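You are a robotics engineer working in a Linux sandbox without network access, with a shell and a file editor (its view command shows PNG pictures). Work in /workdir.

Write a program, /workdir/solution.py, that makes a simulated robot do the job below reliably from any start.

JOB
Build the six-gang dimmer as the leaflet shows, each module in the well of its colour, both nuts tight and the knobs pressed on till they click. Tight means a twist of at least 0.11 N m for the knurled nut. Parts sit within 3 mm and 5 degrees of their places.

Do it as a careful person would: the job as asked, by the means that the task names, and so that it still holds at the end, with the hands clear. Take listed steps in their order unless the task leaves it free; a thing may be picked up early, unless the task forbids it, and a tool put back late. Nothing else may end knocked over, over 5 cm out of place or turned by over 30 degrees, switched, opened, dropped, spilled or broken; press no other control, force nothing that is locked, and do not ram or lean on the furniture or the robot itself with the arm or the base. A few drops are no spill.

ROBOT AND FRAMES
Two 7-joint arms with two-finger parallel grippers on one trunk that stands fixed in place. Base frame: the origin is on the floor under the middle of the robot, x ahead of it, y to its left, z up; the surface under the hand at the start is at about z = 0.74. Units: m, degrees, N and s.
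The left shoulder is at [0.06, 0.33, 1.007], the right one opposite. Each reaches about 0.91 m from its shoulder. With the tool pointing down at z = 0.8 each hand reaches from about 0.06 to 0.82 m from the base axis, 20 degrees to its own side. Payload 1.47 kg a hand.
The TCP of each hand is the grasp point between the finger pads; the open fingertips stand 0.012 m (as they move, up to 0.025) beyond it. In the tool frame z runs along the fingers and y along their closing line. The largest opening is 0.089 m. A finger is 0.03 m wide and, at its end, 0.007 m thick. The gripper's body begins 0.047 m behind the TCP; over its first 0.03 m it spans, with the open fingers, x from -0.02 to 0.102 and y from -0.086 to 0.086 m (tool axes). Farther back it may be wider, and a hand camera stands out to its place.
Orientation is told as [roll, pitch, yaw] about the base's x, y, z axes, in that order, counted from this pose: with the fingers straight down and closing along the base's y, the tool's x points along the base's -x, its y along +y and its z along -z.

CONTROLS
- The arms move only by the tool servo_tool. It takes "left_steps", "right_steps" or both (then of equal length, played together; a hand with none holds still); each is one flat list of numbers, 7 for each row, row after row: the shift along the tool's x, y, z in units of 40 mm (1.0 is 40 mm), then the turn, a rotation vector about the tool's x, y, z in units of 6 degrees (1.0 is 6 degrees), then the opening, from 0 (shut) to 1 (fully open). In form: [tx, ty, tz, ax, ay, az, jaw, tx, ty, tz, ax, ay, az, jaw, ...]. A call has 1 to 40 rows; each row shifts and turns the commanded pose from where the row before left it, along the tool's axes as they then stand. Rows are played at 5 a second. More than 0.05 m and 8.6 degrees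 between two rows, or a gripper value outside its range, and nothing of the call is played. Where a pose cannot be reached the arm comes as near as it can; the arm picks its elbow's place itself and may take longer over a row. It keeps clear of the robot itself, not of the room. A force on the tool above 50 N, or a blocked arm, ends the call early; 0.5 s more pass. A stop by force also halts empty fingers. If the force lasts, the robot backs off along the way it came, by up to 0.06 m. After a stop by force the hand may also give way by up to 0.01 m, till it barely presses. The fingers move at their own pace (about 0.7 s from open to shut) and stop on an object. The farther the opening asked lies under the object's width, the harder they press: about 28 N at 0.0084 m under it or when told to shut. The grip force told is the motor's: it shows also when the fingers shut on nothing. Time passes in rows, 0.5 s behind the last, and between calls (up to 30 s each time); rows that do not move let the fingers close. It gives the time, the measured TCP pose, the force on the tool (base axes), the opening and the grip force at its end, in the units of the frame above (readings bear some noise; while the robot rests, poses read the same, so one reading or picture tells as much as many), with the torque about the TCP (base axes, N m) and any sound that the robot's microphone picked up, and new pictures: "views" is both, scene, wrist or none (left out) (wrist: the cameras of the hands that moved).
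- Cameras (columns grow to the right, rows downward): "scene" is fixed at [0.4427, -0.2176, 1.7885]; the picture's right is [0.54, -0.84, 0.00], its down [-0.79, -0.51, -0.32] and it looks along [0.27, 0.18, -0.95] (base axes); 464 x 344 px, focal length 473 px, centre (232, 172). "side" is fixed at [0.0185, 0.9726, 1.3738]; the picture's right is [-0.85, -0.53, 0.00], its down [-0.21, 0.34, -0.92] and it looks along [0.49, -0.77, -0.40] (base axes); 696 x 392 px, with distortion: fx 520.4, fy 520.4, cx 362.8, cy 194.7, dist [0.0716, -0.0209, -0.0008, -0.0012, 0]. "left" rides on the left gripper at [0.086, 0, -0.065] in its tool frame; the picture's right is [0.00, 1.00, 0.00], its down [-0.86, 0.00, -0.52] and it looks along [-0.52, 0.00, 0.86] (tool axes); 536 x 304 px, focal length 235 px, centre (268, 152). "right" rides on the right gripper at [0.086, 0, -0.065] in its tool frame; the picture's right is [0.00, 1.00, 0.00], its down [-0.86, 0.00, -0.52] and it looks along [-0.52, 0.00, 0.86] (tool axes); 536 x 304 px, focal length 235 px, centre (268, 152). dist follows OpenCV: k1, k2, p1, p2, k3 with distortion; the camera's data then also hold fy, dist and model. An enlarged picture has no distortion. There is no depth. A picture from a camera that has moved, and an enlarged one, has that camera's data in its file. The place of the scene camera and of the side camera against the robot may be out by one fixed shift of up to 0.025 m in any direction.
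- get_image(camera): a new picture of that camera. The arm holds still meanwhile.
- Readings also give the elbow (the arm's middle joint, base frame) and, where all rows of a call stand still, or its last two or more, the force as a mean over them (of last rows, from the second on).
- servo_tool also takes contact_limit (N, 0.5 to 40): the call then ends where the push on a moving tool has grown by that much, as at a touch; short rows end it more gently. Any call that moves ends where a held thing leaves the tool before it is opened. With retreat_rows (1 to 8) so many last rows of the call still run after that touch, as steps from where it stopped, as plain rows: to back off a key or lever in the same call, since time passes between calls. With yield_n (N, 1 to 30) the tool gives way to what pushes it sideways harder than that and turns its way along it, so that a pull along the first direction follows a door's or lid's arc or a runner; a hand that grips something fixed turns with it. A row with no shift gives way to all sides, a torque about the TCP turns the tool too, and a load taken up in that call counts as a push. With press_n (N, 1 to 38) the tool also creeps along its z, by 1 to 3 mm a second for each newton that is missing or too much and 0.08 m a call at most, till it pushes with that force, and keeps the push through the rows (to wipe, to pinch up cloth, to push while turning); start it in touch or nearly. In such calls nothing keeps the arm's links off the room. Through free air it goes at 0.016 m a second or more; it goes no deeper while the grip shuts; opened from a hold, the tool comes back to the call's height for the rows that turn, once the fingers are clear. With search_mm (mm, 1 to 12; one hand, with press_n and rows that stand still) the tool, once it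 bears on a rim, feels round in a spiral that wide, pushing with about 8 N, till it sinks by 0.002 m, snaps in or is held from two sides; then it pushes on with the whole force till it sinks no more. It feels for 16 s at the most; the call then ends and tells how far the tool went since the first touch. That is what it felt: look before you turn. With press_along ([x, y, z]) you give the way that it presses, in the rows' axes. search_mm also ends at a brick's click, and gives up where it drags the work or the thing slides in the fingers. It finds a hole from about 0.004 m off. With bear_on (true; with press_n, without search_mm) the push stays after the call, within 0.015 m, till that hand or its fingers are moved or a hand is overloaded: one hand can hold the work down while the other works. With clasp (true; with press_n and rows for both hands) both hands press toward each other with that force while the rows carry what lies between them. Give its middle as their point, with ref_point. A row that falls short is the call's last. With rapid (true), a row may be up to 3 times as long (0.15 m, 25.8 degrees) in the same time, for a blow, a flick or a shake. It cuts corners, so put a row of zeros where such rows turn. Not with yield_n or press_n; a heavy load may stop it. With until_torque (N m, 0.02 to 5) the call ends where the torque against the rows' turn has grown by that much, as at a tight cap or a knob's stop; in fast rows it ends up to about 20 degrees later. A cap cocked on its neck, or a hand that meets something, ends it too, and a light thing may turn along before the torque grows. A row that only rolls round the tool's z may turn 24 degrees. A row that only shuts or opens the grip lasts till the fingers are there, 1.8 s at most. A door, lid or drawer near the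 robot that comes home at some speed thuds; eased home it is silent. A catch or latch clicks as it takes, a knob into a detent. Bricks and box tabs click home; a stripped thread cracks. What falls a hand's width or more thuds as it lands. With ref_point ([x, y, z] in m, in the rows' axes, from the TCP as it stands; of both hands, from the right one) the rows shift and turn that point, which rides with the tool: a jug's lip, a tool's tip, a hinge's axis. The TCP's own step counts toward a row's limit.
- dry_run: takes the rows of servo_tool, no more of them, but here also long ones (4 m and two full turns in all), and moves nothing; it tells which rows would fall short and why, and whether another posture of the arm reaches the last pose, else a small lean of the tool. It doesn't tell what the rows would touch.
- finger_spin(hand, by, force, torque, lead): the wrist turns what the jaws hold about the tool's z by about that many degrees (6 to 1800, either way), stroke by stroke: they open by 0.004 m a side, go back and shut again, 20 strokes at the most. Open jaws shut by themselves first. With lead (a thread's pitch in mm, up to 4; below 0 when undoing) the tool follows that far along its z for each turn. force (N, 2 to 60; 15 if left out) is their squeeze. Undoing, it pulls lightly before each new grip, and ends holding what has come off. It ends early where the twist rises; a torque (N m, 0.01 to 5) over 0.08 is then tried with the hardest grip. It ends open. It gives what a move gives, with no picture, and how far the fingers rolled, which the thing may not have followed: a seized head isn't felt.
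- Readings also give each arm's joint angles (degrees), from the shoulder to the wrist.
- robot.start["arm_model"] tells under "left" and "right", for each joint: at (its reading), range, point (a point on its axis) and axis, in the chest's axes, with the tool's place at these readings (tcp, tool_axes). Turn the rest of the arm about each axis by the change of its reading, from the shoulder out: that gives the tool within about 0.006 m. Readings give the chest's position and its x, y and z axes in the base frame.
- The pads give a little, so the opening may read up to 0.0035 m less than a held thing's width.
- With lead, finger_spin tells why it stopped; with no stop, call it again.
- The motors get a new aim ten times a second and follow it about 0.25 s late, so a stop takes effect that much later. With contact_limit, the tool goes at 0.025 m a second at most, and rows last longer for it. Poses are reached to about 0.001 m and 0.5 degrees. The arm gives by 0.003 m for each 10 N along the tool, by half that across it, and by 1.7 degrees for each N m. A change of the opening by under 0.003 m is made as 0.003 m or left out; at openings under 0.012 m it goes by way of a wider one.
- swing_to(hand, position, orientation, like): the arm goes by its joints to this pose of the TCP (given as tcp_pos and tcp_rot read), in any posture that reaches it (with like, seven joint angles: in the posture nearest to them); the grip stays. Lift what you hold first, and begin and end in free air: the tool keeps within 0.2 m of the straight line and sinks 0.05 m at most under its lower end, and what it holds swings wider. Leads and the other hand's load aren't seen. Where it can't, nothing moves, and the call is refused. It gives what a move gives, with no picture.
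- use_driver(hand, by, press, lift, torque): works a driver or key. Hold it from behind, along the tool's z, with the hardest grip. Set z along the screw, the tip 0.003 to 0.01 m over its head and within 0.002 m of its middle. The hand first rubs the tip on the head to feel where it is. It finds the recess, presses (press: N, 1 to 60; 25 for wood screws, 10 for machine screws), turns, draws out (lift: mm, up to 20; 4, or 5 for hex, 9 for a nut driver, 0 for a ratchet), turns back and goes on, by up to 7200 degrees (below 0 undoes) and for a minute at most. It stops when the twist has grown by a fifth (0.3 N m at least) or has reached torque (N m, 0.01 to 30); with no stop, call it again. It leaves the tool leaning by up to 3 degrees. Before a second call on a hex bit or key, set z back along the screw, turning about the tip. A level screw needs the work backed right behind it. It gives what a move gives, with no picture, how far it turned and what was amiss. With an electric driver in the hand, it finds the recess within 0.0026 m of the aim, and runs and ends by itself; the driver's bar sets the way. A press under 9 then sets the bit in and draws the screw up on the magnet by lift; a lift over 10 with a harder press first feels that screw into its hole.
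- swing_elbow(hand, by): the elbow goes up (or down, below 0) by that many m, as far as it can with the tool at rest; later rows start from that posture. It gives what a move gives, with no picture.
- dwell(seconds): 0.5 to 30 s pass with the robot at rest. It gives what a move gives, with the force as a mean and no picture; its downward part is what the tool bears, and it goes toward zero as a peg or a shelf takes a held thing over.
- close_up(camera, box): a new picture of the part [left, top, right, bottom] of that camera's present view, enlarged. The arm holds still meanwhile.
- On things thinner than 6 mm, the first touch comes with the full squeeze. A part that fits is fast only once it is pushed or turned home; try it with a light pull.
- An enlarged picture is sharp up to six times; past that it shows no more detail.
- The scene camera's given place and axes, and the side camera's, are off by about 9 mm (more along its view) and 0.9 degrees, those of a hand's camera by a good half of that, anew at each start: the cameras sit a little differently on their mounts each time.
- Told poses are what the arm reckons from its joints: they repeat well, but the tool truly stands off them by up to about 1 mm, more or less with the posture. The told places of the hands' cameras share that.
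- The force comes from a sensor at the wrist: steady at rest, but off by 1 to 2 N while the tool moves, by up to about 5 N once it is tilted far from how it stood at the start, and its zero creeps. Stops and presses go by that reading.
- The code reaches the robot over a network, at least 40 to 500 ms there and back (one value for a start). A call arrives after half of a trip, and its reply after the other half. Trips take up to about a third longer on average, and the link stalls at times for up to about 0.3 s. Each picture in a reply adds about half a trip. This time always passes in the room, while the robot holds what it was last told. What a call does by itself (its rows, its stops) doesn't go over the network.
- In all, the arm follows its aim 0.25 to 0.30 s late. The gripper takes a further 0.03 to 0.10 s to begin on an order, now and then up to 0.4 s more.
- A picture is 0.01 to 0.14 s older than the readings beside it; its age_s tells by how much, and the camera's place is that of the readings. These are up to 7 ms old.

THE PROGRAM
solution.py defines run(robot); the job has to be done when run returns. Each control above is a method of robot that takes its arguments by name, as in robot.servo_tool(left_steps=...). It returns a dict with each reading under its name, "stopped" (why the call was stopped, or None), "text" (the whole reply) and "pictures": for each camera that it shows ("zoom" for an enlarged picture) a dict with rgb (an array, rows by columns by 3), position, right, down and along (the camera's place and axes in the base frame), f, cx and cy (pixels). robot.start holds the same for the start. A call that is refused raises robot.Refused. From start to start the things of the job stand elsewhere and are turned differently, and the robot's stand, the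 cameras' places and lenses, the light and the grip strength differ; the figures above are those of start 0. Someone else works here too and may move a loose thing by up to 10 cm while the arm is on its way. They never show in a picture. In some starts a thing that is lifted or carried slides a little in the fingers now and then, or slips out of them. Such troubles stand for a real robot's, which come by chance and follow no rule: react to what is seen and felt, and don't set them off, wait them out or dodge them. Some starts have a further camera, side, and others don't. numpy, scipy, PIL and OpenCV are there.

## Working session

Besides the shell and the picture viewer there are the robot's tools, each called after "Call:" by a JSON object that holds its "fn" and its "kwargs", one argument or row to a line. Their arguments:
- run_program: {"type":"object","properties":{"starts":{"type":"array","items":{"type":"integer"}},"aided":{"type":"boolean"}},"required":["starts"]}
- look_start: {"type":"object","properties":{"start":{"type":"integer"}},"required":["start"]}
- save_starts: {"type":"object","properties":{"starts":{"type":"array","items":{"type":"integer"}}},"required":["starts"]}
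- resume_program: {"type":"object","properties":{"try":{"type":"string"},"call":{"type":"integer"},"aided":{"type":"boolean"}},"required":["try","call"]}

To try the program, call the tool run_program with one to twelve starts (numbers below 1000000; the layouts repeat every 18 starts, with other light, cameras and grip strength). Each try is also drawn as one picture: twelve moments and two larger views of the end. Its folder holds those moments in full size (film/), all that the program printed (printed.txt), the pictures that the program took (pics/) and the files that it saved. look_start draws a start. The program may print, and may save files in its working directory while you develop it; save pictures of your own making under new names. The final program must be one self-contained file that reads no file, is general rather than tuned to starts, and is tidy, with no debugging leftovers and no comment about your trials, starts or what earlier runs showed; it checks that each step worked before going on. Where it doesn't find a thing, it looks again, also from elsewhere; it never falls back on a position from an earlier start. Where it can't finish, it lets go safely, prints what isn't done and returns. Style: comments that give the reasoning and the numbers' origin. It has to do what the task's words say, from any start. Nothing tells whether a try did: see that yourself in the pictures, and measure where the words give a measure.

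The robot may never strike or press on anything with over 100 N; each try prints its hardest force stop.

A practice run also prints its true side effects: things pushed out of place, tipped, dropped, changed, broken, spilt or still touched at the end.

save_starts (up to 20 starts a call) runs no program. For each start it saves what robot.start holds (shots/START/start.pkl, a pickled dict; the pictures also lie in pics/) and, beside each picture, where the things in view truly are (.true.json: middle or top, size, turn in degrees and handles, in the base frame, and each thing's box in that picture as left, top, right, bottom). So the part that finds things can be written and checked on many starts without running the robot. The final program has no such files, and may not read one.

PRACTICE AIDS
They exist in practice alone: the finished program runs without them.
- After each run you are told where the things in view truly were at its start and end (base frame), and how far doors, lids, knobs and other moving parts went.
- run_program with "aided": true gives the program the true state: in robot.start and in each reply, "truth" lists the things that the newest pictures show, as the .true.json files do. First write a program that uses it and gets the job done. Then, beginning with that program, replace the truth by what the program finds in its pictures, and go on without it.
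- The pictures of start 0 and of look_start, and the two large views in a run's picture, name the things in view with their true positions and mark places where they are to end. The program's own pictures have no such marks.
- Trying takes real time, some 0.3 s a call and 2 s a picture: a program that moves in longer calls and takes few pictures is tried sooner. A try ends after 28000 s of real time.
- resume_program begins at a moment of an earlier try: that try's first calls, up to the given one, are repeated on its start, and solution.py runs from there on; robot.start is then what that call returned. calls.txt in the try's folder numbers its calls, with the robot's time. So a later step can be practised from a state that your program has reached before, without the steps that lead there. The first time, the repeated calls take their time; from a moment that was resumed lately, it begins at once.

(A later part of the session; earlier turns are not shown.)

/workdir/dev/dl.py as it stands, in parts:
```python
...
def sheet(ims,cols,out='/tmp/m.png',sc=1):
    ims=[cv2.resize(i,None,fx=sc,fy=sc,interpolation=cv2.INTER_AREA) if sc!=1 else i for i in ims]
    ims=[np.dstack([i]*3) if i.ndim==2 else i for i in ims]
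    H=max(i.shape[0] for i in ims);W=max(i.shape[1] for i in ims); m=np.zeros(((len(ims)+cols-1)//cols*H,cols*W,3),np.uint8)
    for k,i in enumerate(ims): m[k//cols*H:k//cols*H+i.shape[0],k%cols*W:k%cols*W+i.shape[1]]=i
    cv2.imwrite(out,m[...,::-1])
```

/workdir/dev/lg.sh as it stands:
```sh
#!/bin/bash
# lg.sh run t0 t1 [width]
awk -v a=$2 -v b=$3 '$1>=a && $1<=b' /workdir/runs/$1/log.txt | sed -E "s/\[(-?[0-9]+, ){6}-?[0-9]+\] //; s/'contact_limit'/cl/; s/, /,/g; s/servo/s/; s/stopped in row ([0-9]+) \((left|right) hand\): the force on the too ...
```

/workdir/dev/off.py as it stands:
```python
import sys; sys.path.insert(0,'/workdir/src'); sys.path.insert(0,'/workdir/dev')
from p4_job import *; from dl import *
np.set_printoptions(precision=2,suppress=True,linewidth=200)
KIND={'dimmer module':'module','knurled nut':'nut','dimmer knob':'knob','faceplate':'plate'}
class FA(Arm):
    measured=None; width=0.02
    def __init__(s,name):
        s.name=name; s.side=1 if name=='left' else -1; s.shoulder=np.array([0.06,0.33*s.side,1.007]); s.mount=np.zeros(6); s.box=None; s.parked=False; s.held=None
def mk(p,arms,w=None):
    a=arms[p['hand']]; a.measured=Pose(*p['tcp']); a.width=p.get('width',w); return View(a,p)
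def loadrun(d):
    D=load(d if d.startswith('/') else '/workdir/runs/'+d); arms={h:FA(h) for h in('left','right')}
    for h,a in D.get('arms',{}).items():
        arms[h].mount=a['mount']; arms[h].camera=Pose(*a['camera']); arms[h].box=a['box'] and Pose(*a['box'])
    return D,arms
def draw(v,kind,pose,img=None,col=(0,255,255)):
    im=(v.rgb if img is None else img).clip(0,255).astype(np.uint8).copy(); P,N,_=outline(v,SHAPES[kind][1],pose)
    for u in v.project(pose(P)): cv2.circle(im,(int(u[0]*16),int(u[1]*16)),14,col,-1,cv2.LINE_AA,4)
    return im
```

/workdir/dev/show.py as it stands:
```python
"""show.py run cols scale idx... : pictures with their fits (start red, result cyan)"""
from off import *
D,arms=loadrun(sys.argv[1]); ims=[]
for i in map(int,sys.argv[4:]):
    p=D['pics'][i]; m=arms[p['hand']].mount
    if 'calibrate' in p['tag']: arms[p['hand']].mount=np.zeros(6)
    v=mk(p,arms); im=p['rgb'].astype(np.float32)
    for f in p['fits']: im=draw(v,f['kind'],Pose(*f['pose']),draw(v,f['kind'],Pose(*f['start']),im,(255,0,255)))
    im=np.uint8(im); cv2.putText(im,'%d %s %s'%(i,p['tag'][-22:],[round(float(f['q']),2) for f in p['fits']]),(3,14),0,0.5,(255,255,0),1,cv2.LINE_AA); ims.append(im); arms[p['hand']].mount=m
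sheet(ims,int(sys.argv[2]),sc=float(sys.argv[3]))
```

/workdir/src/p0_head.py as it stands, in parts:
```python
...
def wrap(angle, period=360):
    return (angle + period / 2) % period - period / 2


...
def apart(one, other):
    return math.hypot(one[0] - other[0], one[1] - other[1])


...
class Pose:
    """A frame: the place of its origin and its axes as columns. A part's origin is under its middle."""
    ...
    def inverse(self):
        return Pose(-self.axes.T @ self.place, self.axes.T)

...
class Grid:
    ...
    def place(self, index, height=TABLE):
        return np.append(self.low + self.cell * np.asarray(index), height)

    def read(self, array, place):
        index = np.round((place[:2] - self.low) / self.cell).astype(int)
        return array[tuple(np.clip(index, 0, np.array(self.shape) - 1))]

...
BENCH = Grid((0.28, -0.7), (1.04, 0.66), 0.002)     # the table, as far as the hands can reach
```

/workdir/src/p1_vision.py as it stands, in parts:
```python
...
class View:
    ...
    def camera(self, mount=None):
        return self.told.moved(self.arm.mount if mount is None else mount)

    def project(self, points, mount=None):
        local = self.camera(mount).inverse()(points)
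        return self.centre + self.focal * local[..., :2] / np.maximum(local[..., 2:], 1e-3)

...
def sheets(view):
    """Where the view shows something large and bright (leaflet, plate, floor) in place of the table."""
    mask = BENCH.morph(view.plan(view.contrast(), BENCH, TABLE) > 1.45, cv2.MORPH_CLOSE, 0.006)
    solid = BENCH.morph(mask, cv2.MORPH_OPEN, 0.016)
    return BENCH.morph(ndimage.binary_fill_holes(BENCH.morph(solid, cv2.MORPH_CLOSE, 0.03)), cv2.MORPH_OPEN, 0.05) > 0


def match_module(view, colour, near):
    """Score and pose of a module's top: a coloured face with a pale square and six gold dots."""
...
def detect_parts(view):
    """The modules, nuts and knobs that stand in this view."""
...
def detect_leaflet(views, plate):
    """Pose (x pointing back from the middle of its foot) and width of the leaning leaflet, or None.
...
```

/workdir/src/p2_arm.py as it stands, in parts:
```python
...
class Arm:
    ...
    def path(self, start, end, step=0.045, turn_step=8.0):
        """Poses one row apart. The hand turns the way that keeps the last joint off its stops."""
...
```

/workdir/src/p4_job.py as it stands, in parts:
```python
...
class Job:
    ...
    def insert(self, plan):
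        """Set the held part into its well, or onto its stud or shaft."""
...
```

View /tmp/m.png

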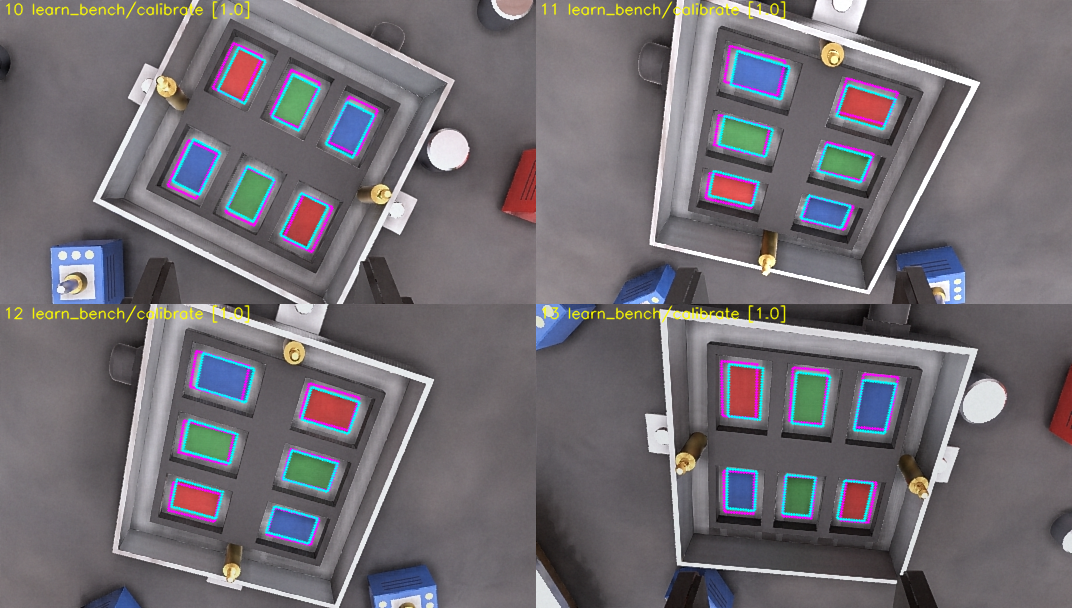

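```bash
cd /workdir; python - <<'E'
import sys; sys.path.insert(0,'/workdir/dev')
from off import *
D,arms=loadrun('025_start6'); ims=[]; T=np.array([0.91,-0.296,0.755])
for i,p in enumerate(D['pics']):
    if p['f']>240 or 'survey' not in p['tag'] or p['time']>400: continue
    v=mk(p,arms); u=v.project(T)
    if 0<u[0]<536 and 0<u[1]<304 and apart(T,v.camera().place)<0.3:
        F=[(q.kind,q.place[:2].round(3),round(q.slant,2)) for q in detect_parts(v) if apart(q.place,T)<0.04]
        print(i,u,F,match_module(v,'blue',np.array([.91,-.296,.74]))[0],BENCH.read(sheets(v),T)); ims.append(p['rgb'])
V=[mk(p,arms) for p in D['pics'] if 'learn_bench/survey' in p['tag']]
pl=max(map(detect_plate,V),key=lambda f:f[0])[1]; L=detect_leaflet(V,pl); print(L[0].place,L[0].yaw,L[1])
sheet(ims[:4],2,sc=1)
E
grep -E "PLAN|see_held FIT|SETBACK|search" runs/025_start9/log.txt | sed -E "s/\[(-?[0-9]+, ){6}-?[0-9]+\] //; s/, /,/g; s/ +/ /g; s/'the (left|right) tool went since the first touch//; s/stopped in row.*held from two sides.*/OK/" | awk '$1>200 && $1<700' | grep -v "cost [4-9]" | cut -c1-170
```

```text
7 [389.02  51.17] [('module', array([ 0.91, -0.3 ]), np.float64(0.63))] 0.30612642 False
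8 [200.01  51.94] [('module', array([ 0.91, -0.3 ]), np.float64(0.48))] 0.30190206 False
62 [321.85  71.51] [('module', array([ 0.91, -0.3 ]), np.float64(0.37))] 0.30173844 False
63 [133.62  72.39] [('module', array([ 0.91, -0.3 ]), np.float64(0.63))] 0.26650345 False
78 [450.2   71.19] [] 0.18491617 True
79 [260.83  71.54] [('module', array([ 0.91, -0.3 ]), np.float64(0.31))] 0.2872187 False
94 [389.38  50.4 ] [('module', array([ 0.91, -0.3 ]), np.float64(0.62))] 0.31527844 False
[ 0.84 -0.06  0.74] 0.0 0.482
 206.2 handle PLAN right module green [670.7,-398.3] lean 0 w 0.038 facing 336 cost 3.7 clear 27.8 [0.0,30.0] 0
 216.3 take/see_held FIT 36 module q 0.95 [670.8,-398.1,739.5] yaw -23.8 d [0.0,0.1,-0.5] [0.0,0.0,0.0]
 224.3 insert/see_held FIT 37 module q 0.93 [579.8,19.2,804.9] yaw 90.2 d [-0.6,-1.1,-0.3] [0.0,0.0,0.0]
 236.5 handle PLAN right module blue [480.5,-245.0] lean 0 w 0.038 facing 52 cost 0.9 clear 129.7 [35.6,30.0] 0
 240.5 handle PLAN right module blue [481.1,-244.1] lean 0 w 0.038 facing 52 cost 3.9 clear 129.9 [35.6,30.0] 0
 249.9 take/see_held FIT 41 module q 0.94 [481.9,-245.2,739.5] yaw 52.2 d [-0.3,-1.0,-0.5] [0.0,0.0,0.0]
 256.5 insert/see_held FIT 42 module q 0.44 [582.1,60.1,805.9] yaw 90.0 d [4.8,-1.7,-0.1] [0.0,0.0,0.0]
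 271.7 handle/insert #114 r servo 1 {'press_n': 8,'search_mm': 4} [578.7,55.2,790.8] [0.8,1.0,-90.1] F [0.4,1.7,0.5] w 38.1 [: [-0.0014,-0.0005,0.0005]','OK
 271.7 handle/insert SETBACK the module does not go in
 347.9 handle PLAN right module blue [481.5,-240.7] lean 0 w 0.038 facing 52 cost 0.9 clear 131.9 [35.6,30.0] 0
 353.5 handle PLAN right module blue [481.1,-240.2] lean 0 w 0.038 facing 53 cost 3.9 clear 132.5 [35.6,30.0] 0
 364.1 take/see_held FIT 65 module q 0.94 [482.4,-240.5,739.5] yaw 53.1 d [0.6,-0.7,-0.5] [0.0,0.0,0.0]
 370.6 insert/see_held FIT 66 module q 0.43 [581.2,60.4,805.7] yaw 89.7 d [5.7,-0.0,-0.1] [0.0,0.0,0.0]
 396.4 handle/insert #169 r servo 1 {'press_n': 8,'search_mm': 4} [579.4,56.7,789.4] [0.1,-1.3,-89.8] F [1.8,-1.7,8.3] w 38.1 [: [-0.0008,0.0016,0.0002]']
 396.4 handle/insert SETBACK the module does not go in
 480.3 handle PLAN right module blue [481.7,-241.8] lean 0 w 0.038 facing 52 cost 0.9 clear 129.7 [35.6,30.0] 0
 490.0 handle PLAN right module blue [482.2,-240.9] lean 0 w 0.038 facing 53 cost 3.9 clear 129.9 [35.6,30.0] 0
 499.5 take/see_held FIT 89 module q 0.94 [482.9,-241.8,739.6] yaw 52.9 d [-0.2,-1.1,-0.4] [0.0,0.0,0.0]
 506.1 insert/see_held FIT 90 module q 0.94 [582.5,55.8,805.1] yaw 89.8 d [-0.1,-1.2,-0.5] [0.0,0.0,0.0]
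 532.2 handle/insert #226 r servo 1 {'press_n': 8,'search_mm': 4} [578.7,58.0,783.9] [0.7,-0.8,-90.6] F [11.3,-0.1,5.2] w 38.1 [: [-0.0014,0.0008,0.0002]']
 538.7 handle/seat_module SETBACK no blue module is seen in its well
 606.1 handle PLAN right module blue [742.3,-120.3] lean 10 w 0.038 facing 4 cost 1.2 clear 30.3 [35.6,30.0] 0
 628.4 take/see_held FIT 114 module q 0.97 [742.3,-119.6,739.5] yaw 4.1 d [0.3,0.1,-0.5] [0.0,0.0,0.0]
 635.7 insert/see_held FIT 115 module q 0.95 [582.4,55.0,806.3] yaw 89.8 d [-0.8,-1.0,-0.2] [0.0,0.0,0.0]
 659.3 handle/insert #282 r servo 1 {'press_n': 8,'search_mm': 4} [586.3,57.2,831.0] [0.1,10.4,-90.2] F [-1.1,2.5,7.0] w 38.1 [: [0.0049,0.0023,-0.0035]']
 659.3 handle/insert SETBACK the module does not go in
```

View /tmp/m.png

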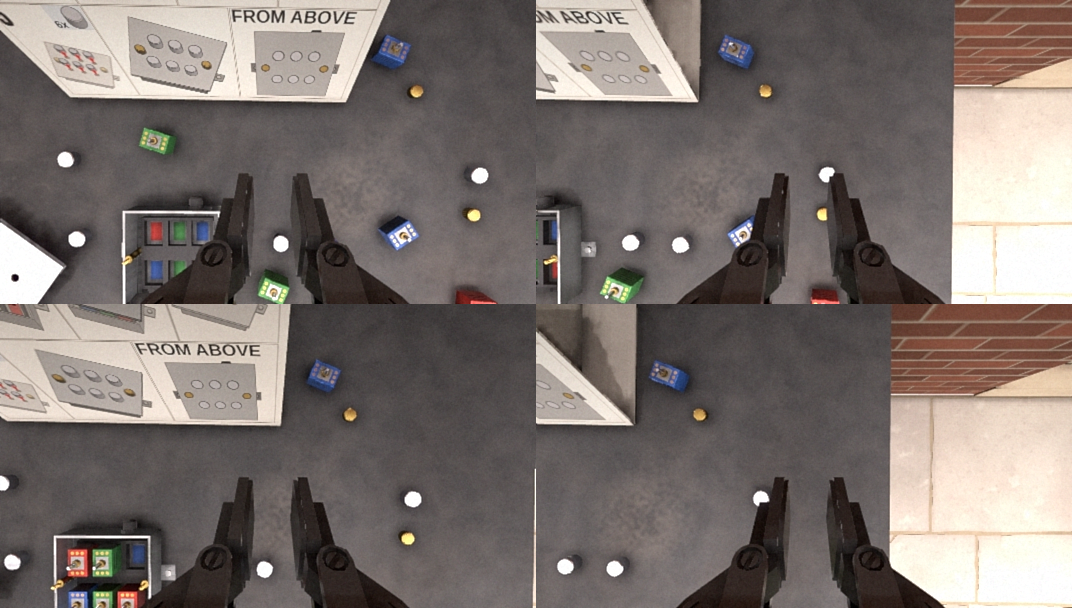

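```bash
cd /workdir; cat > /tmp/a5.py <<'E'
import sys,glob; sys.path.insert(0,'/workdir/dev')
from off import *
ims=[]; n=0
for r in sorted(glob.glob('/workdir/runs/02[45]_*')):
    D,arms=loadrun(r); last=None
    for i,p in enumerate(D['pics']):
        if 'see_held' not in p['tag'] or p['fits'][0]['kind']=='plate': continue
        kind=p['fits'][0]['kind']; tcp=Pose(*p['tcp']); T=[t for t in p['truth'] if KIND.get(t['name'])==kind]
        if not T: continue
        t=min(T,key=lambda t:np.linalg.norm(t['centre']-tcp.place)); c=tcp.inverse()(np.array(t['centre']))
        if 'take' in p['tag']: last=(i,c,t); continue
        if last is None: continue
        n+=1; d=(c-last[1])*1000
        if np.linalg.norm(d)>2.6 or t['tilt']>1:
            print(r[-11:],i,kind,'slide in tool',d,'tilt',t['tilt'],'yaw change',round(wrap(t['yaw']-last[2]['yaw']-(tcp.yaw-Pose(*D['pics'][last[0]]['tcp']).yaw))),'q %.2f'%p['fits'][0]['q'],'w',p['width'],'dt %.0f'%(p['time']-D['pics'][last[0]]['time']))
            v=mk(p,arms); ims.append(draw(v,kind,Pose(*p['fits'][0]['start']),p['rgb'],(255,0,255))[:,100:436])
print(n); sheet(ims[:12],4,sc=1)
E
python /tmp/a5.py
```

```text
025_start14 80 module slide in tool [0.06 1.05 0.55] tilt 2 yaw change 0 q 0.76 w 0.0379 dt 7
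/025_start9 42 module slide in tool [ 0.38 -0.16  5.99] tilt 1 yaw change 0 q 0.44 w 0.0381 dt 7
/025_start9 66 module slide in tool [0.   0.01 4.8 ] tilt 0 yaw change 0 q 0.43 w 0.0381 dt 6
197
```

View /tmp/m.png

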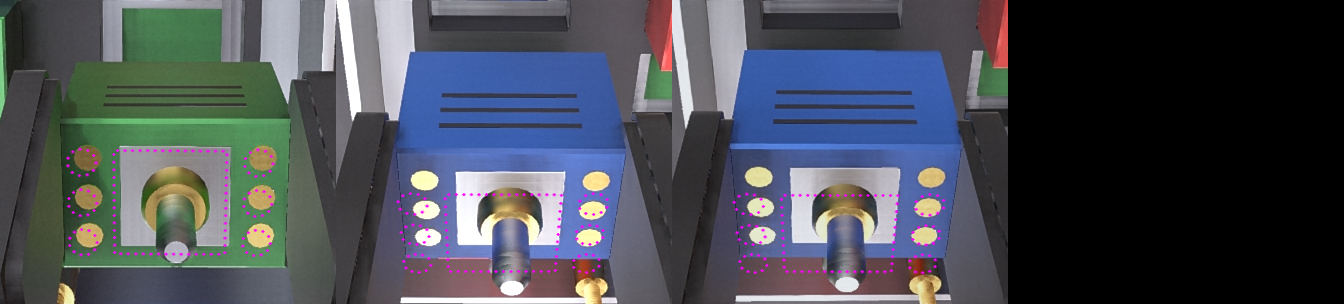

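```bash
cd /workdir; dev/lg.sh 025_start9 506 560 | grep -v "q 0.[0-4]" | cut -c1-160; dev/lg.sh 025_start9 676 700 | grep "FIT" | grep -v "q 0.[0-4]" | cut -c1-160; for r in 9 14 17; do grep -B3 "SETBACK the part slipped" runs/025_start$r/log.txt | grep -v FIT | sed -E "s/\[(-?[0-9]+, ){6}-?[0-9]+\] //; s/, /,/g; s/ +/ /g" | cut -c1-140; done; python dev/show.py 025_start9 3 0.8 91 95 101
```

```text
 506.1 insert/travel #221 r s 11 [581.3,56.4,845.4] [0.1,0.1,-90.2] F [-0.4,0.6,-0.6] w 38.1 
 506.1 insert/see_held FIT 90 module q 0.94 [582.5,55.8,805.1] yaw 89.8 d [-0.1,-1.2,-0.5] [0.0,0.0,0.0]
 510.4 handle/insert #223 r s 13 {cl: 4.0} [581.1,56.6,795.9] [0.1,0.1,-90.2] F [0.0,0.5,-0.4] w 38.1 
 512.8 handle/insert #224 r s 12 {cl: 4.0} [579.9,57.3,790.5] [0.0,0.1,-90.1] F [-0.7,1.3,-0.9] w 38.1 ["TOUCH 6
 514.4 handle/insert #225 r s 3 {'press_n': 5} [580.2,57.2,788.0] [0.0,0.3,-90.1] F [-1.6,2.6,-0.7] w 38.1 
 532.2 handle/insert #226 r s 1 {'press_n': 8,'search_mm': 4} [578.7,58.0,783.9] [0.7,-0.8,-90.6] F [11.3,-0.1,5.2] w 38.1 ['the right tool went since the first
 534.3 seat_module/release #227 r s 2 [579.5,57.6,784.4] [0.8,-0.8,-90.6] F [1.3,0.0,-0.3] w 43.7 
 536.8 release/rise #228 r s 7 [569.7,61.8,827.7] [-0.4,-1.1,-90.3] F [0.2,0.2,0.2] w 44.1 
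 538.7 release/rise #229 r s 4 [578.7,58.1,829.2] [0.7,-1.0,-90.4] F [-0.1,0.8,0.0] w 44.1 
 538.7 handle/seat_module SETBACK no blue module is seen in its well
 541.0 let_go/release #231 r s 2 [578.7,58.1,829.2] [0.7,-1.0,-90.4] F [-0.2,0.9,0.0] w 50.8 
 544.3 look/travel #232 r s 11 [594.2,9.3,902.9] [-0.2,0.0,-147.5] F [0.1,0.6,0.1] w 59.8 
 544.3 check_slots/sits FIT 94 module q 1.00 [641.0,55.2,742.1] yaw 89.1 d [-0.3,-0.1,-0.4] [0.3,0.2,-0.9]
 544.3 check_slots/sits FIT 95 module q 0.99 [581.2,-15.5,742.3] yaw 89.6 d [0.1,-0.4,-0.3] [0.1,0.1,-0.3]
 544.3 check_slots/sits FIT 96 module q 0.99 [580.5,19.4,742.1] yaw 89.8 d [-0.6,0.4,-0.5] [0.2,0.1,-0.1]
 552.7 look/travel #239 r s 15 [621.4,2.9,903.3] [0.0,-0.1,-57.6] F [0.2,0.6,0.2] w 59.8 
 552.7 check_slots/sits FIT 100 module q 0.99 [581.3,54.8,743.9] yaw 89.6 d [-0.8,-0.4,1.3] [-9.9,0.8,-0.3]
 680.2 check_slots/sits FIT 118 module q 1.00 [640.7,55.6,742.3] yaw 89.1 d [0.1,0.2,-0.3] [0.2,0.0,-0.9]
 680.2 check_slots/sits FIT 119 module q 0.99 [580.9,-15.3,742.6] yaw 89.6 d [0.4,-0.1,-0.0] [0.2,0.2,-0.3]
 680.2 check_slots/sits FIT 120 module q 0.99 [580.4,19.7,742.4] yaw 89.9 d [-0.3,0.5,-0.2] [0.1,0.0,-0.1]
 680.2 check_slots/sits FIT 121 module q 1.00 [580.8,55.4,742.1] yaw 90.1 d [-0.2,0.2,-0.5] [0.4,0.2,0.2]
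1508.7 handle/take #537 r servo 2 [617.4,-389.7,767.9] [0.1,0.0,-179.9] F [-0.2,0.4,-0.2] w 23.1 
1511.6 travel/rise #539 r servo 8 [617.4,-390.0,832.9] [0.1,0.0,-179.9] F [-0.2,0.7,-0.2] w 14.0 ['stopped in row 7 (right hand): the held t
1511.6 travel/rise SETBACK the part slipped out of the fingers
 312.6 handle/take #149 r servo 2 [680.0,-360.9,784.5] [-0.1,19.9,-104.2] F [0.0,-0.7,0.2] w 37.9 
 314.5 travel/rise #151 r servo 8 [679.2,-360.8,851.1] [0.0,19.9,-104.2] F [0.1,-0.9,0.3] w 28.0 ['stopped in row 6 (right hand): the held t
 314.5 travel/rise SETBACK the part slipped out of the fingers
 196.2 travel/rise #108 r servo 8 [583.8,-359.1,846.2] [-0.1,-0.1,112.1] F [0.1,-0.5,-0.5] w 38.1 
 200.2 insert/travel #109 r servo 23 [580.8,18.8,846.8] [0.0,-0.1,-113.4] F [0.4,-0.5,0.1] w 27.5 ['stopped in row 18 (right hand): the held
 200.2 insert/travel SETBACK the part slipped out of the fingers
--
 850.4 handle/take #322 l servo 2 [530.8,-143.9,768.7] [-0.2,-0.1,134.9] F [-0.2,-0.5,0.1] w 23.5 
 852.2 travel/rise #324 l servo 8 [530.8,-143.9,834.4] [-0.1,0.0,134.9] F [-0.1,-0.3,0.4] w 14.1 ['stopped in row 7 (left hand): the held th
 852.2 travel/rise SETBACK the part slipped out of the fingers
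--
1058.6 handle/take #457 l servo 2 [812.8,41.3,771.9] [-0.1,34.8,164.8] F [-0.1,0.4,-0.1] w 23.1 
1060.9 travel/rise #459 l servo 8 [813.2,41.3,836.5] [-0.1,34.8,164.8] F [-0.1,0.2,-0.1] w 14.1 ['stopped in row 8 (left hand): the held thi
1060.9 travel/rise SETBACK the part slipped out of the fingers
```

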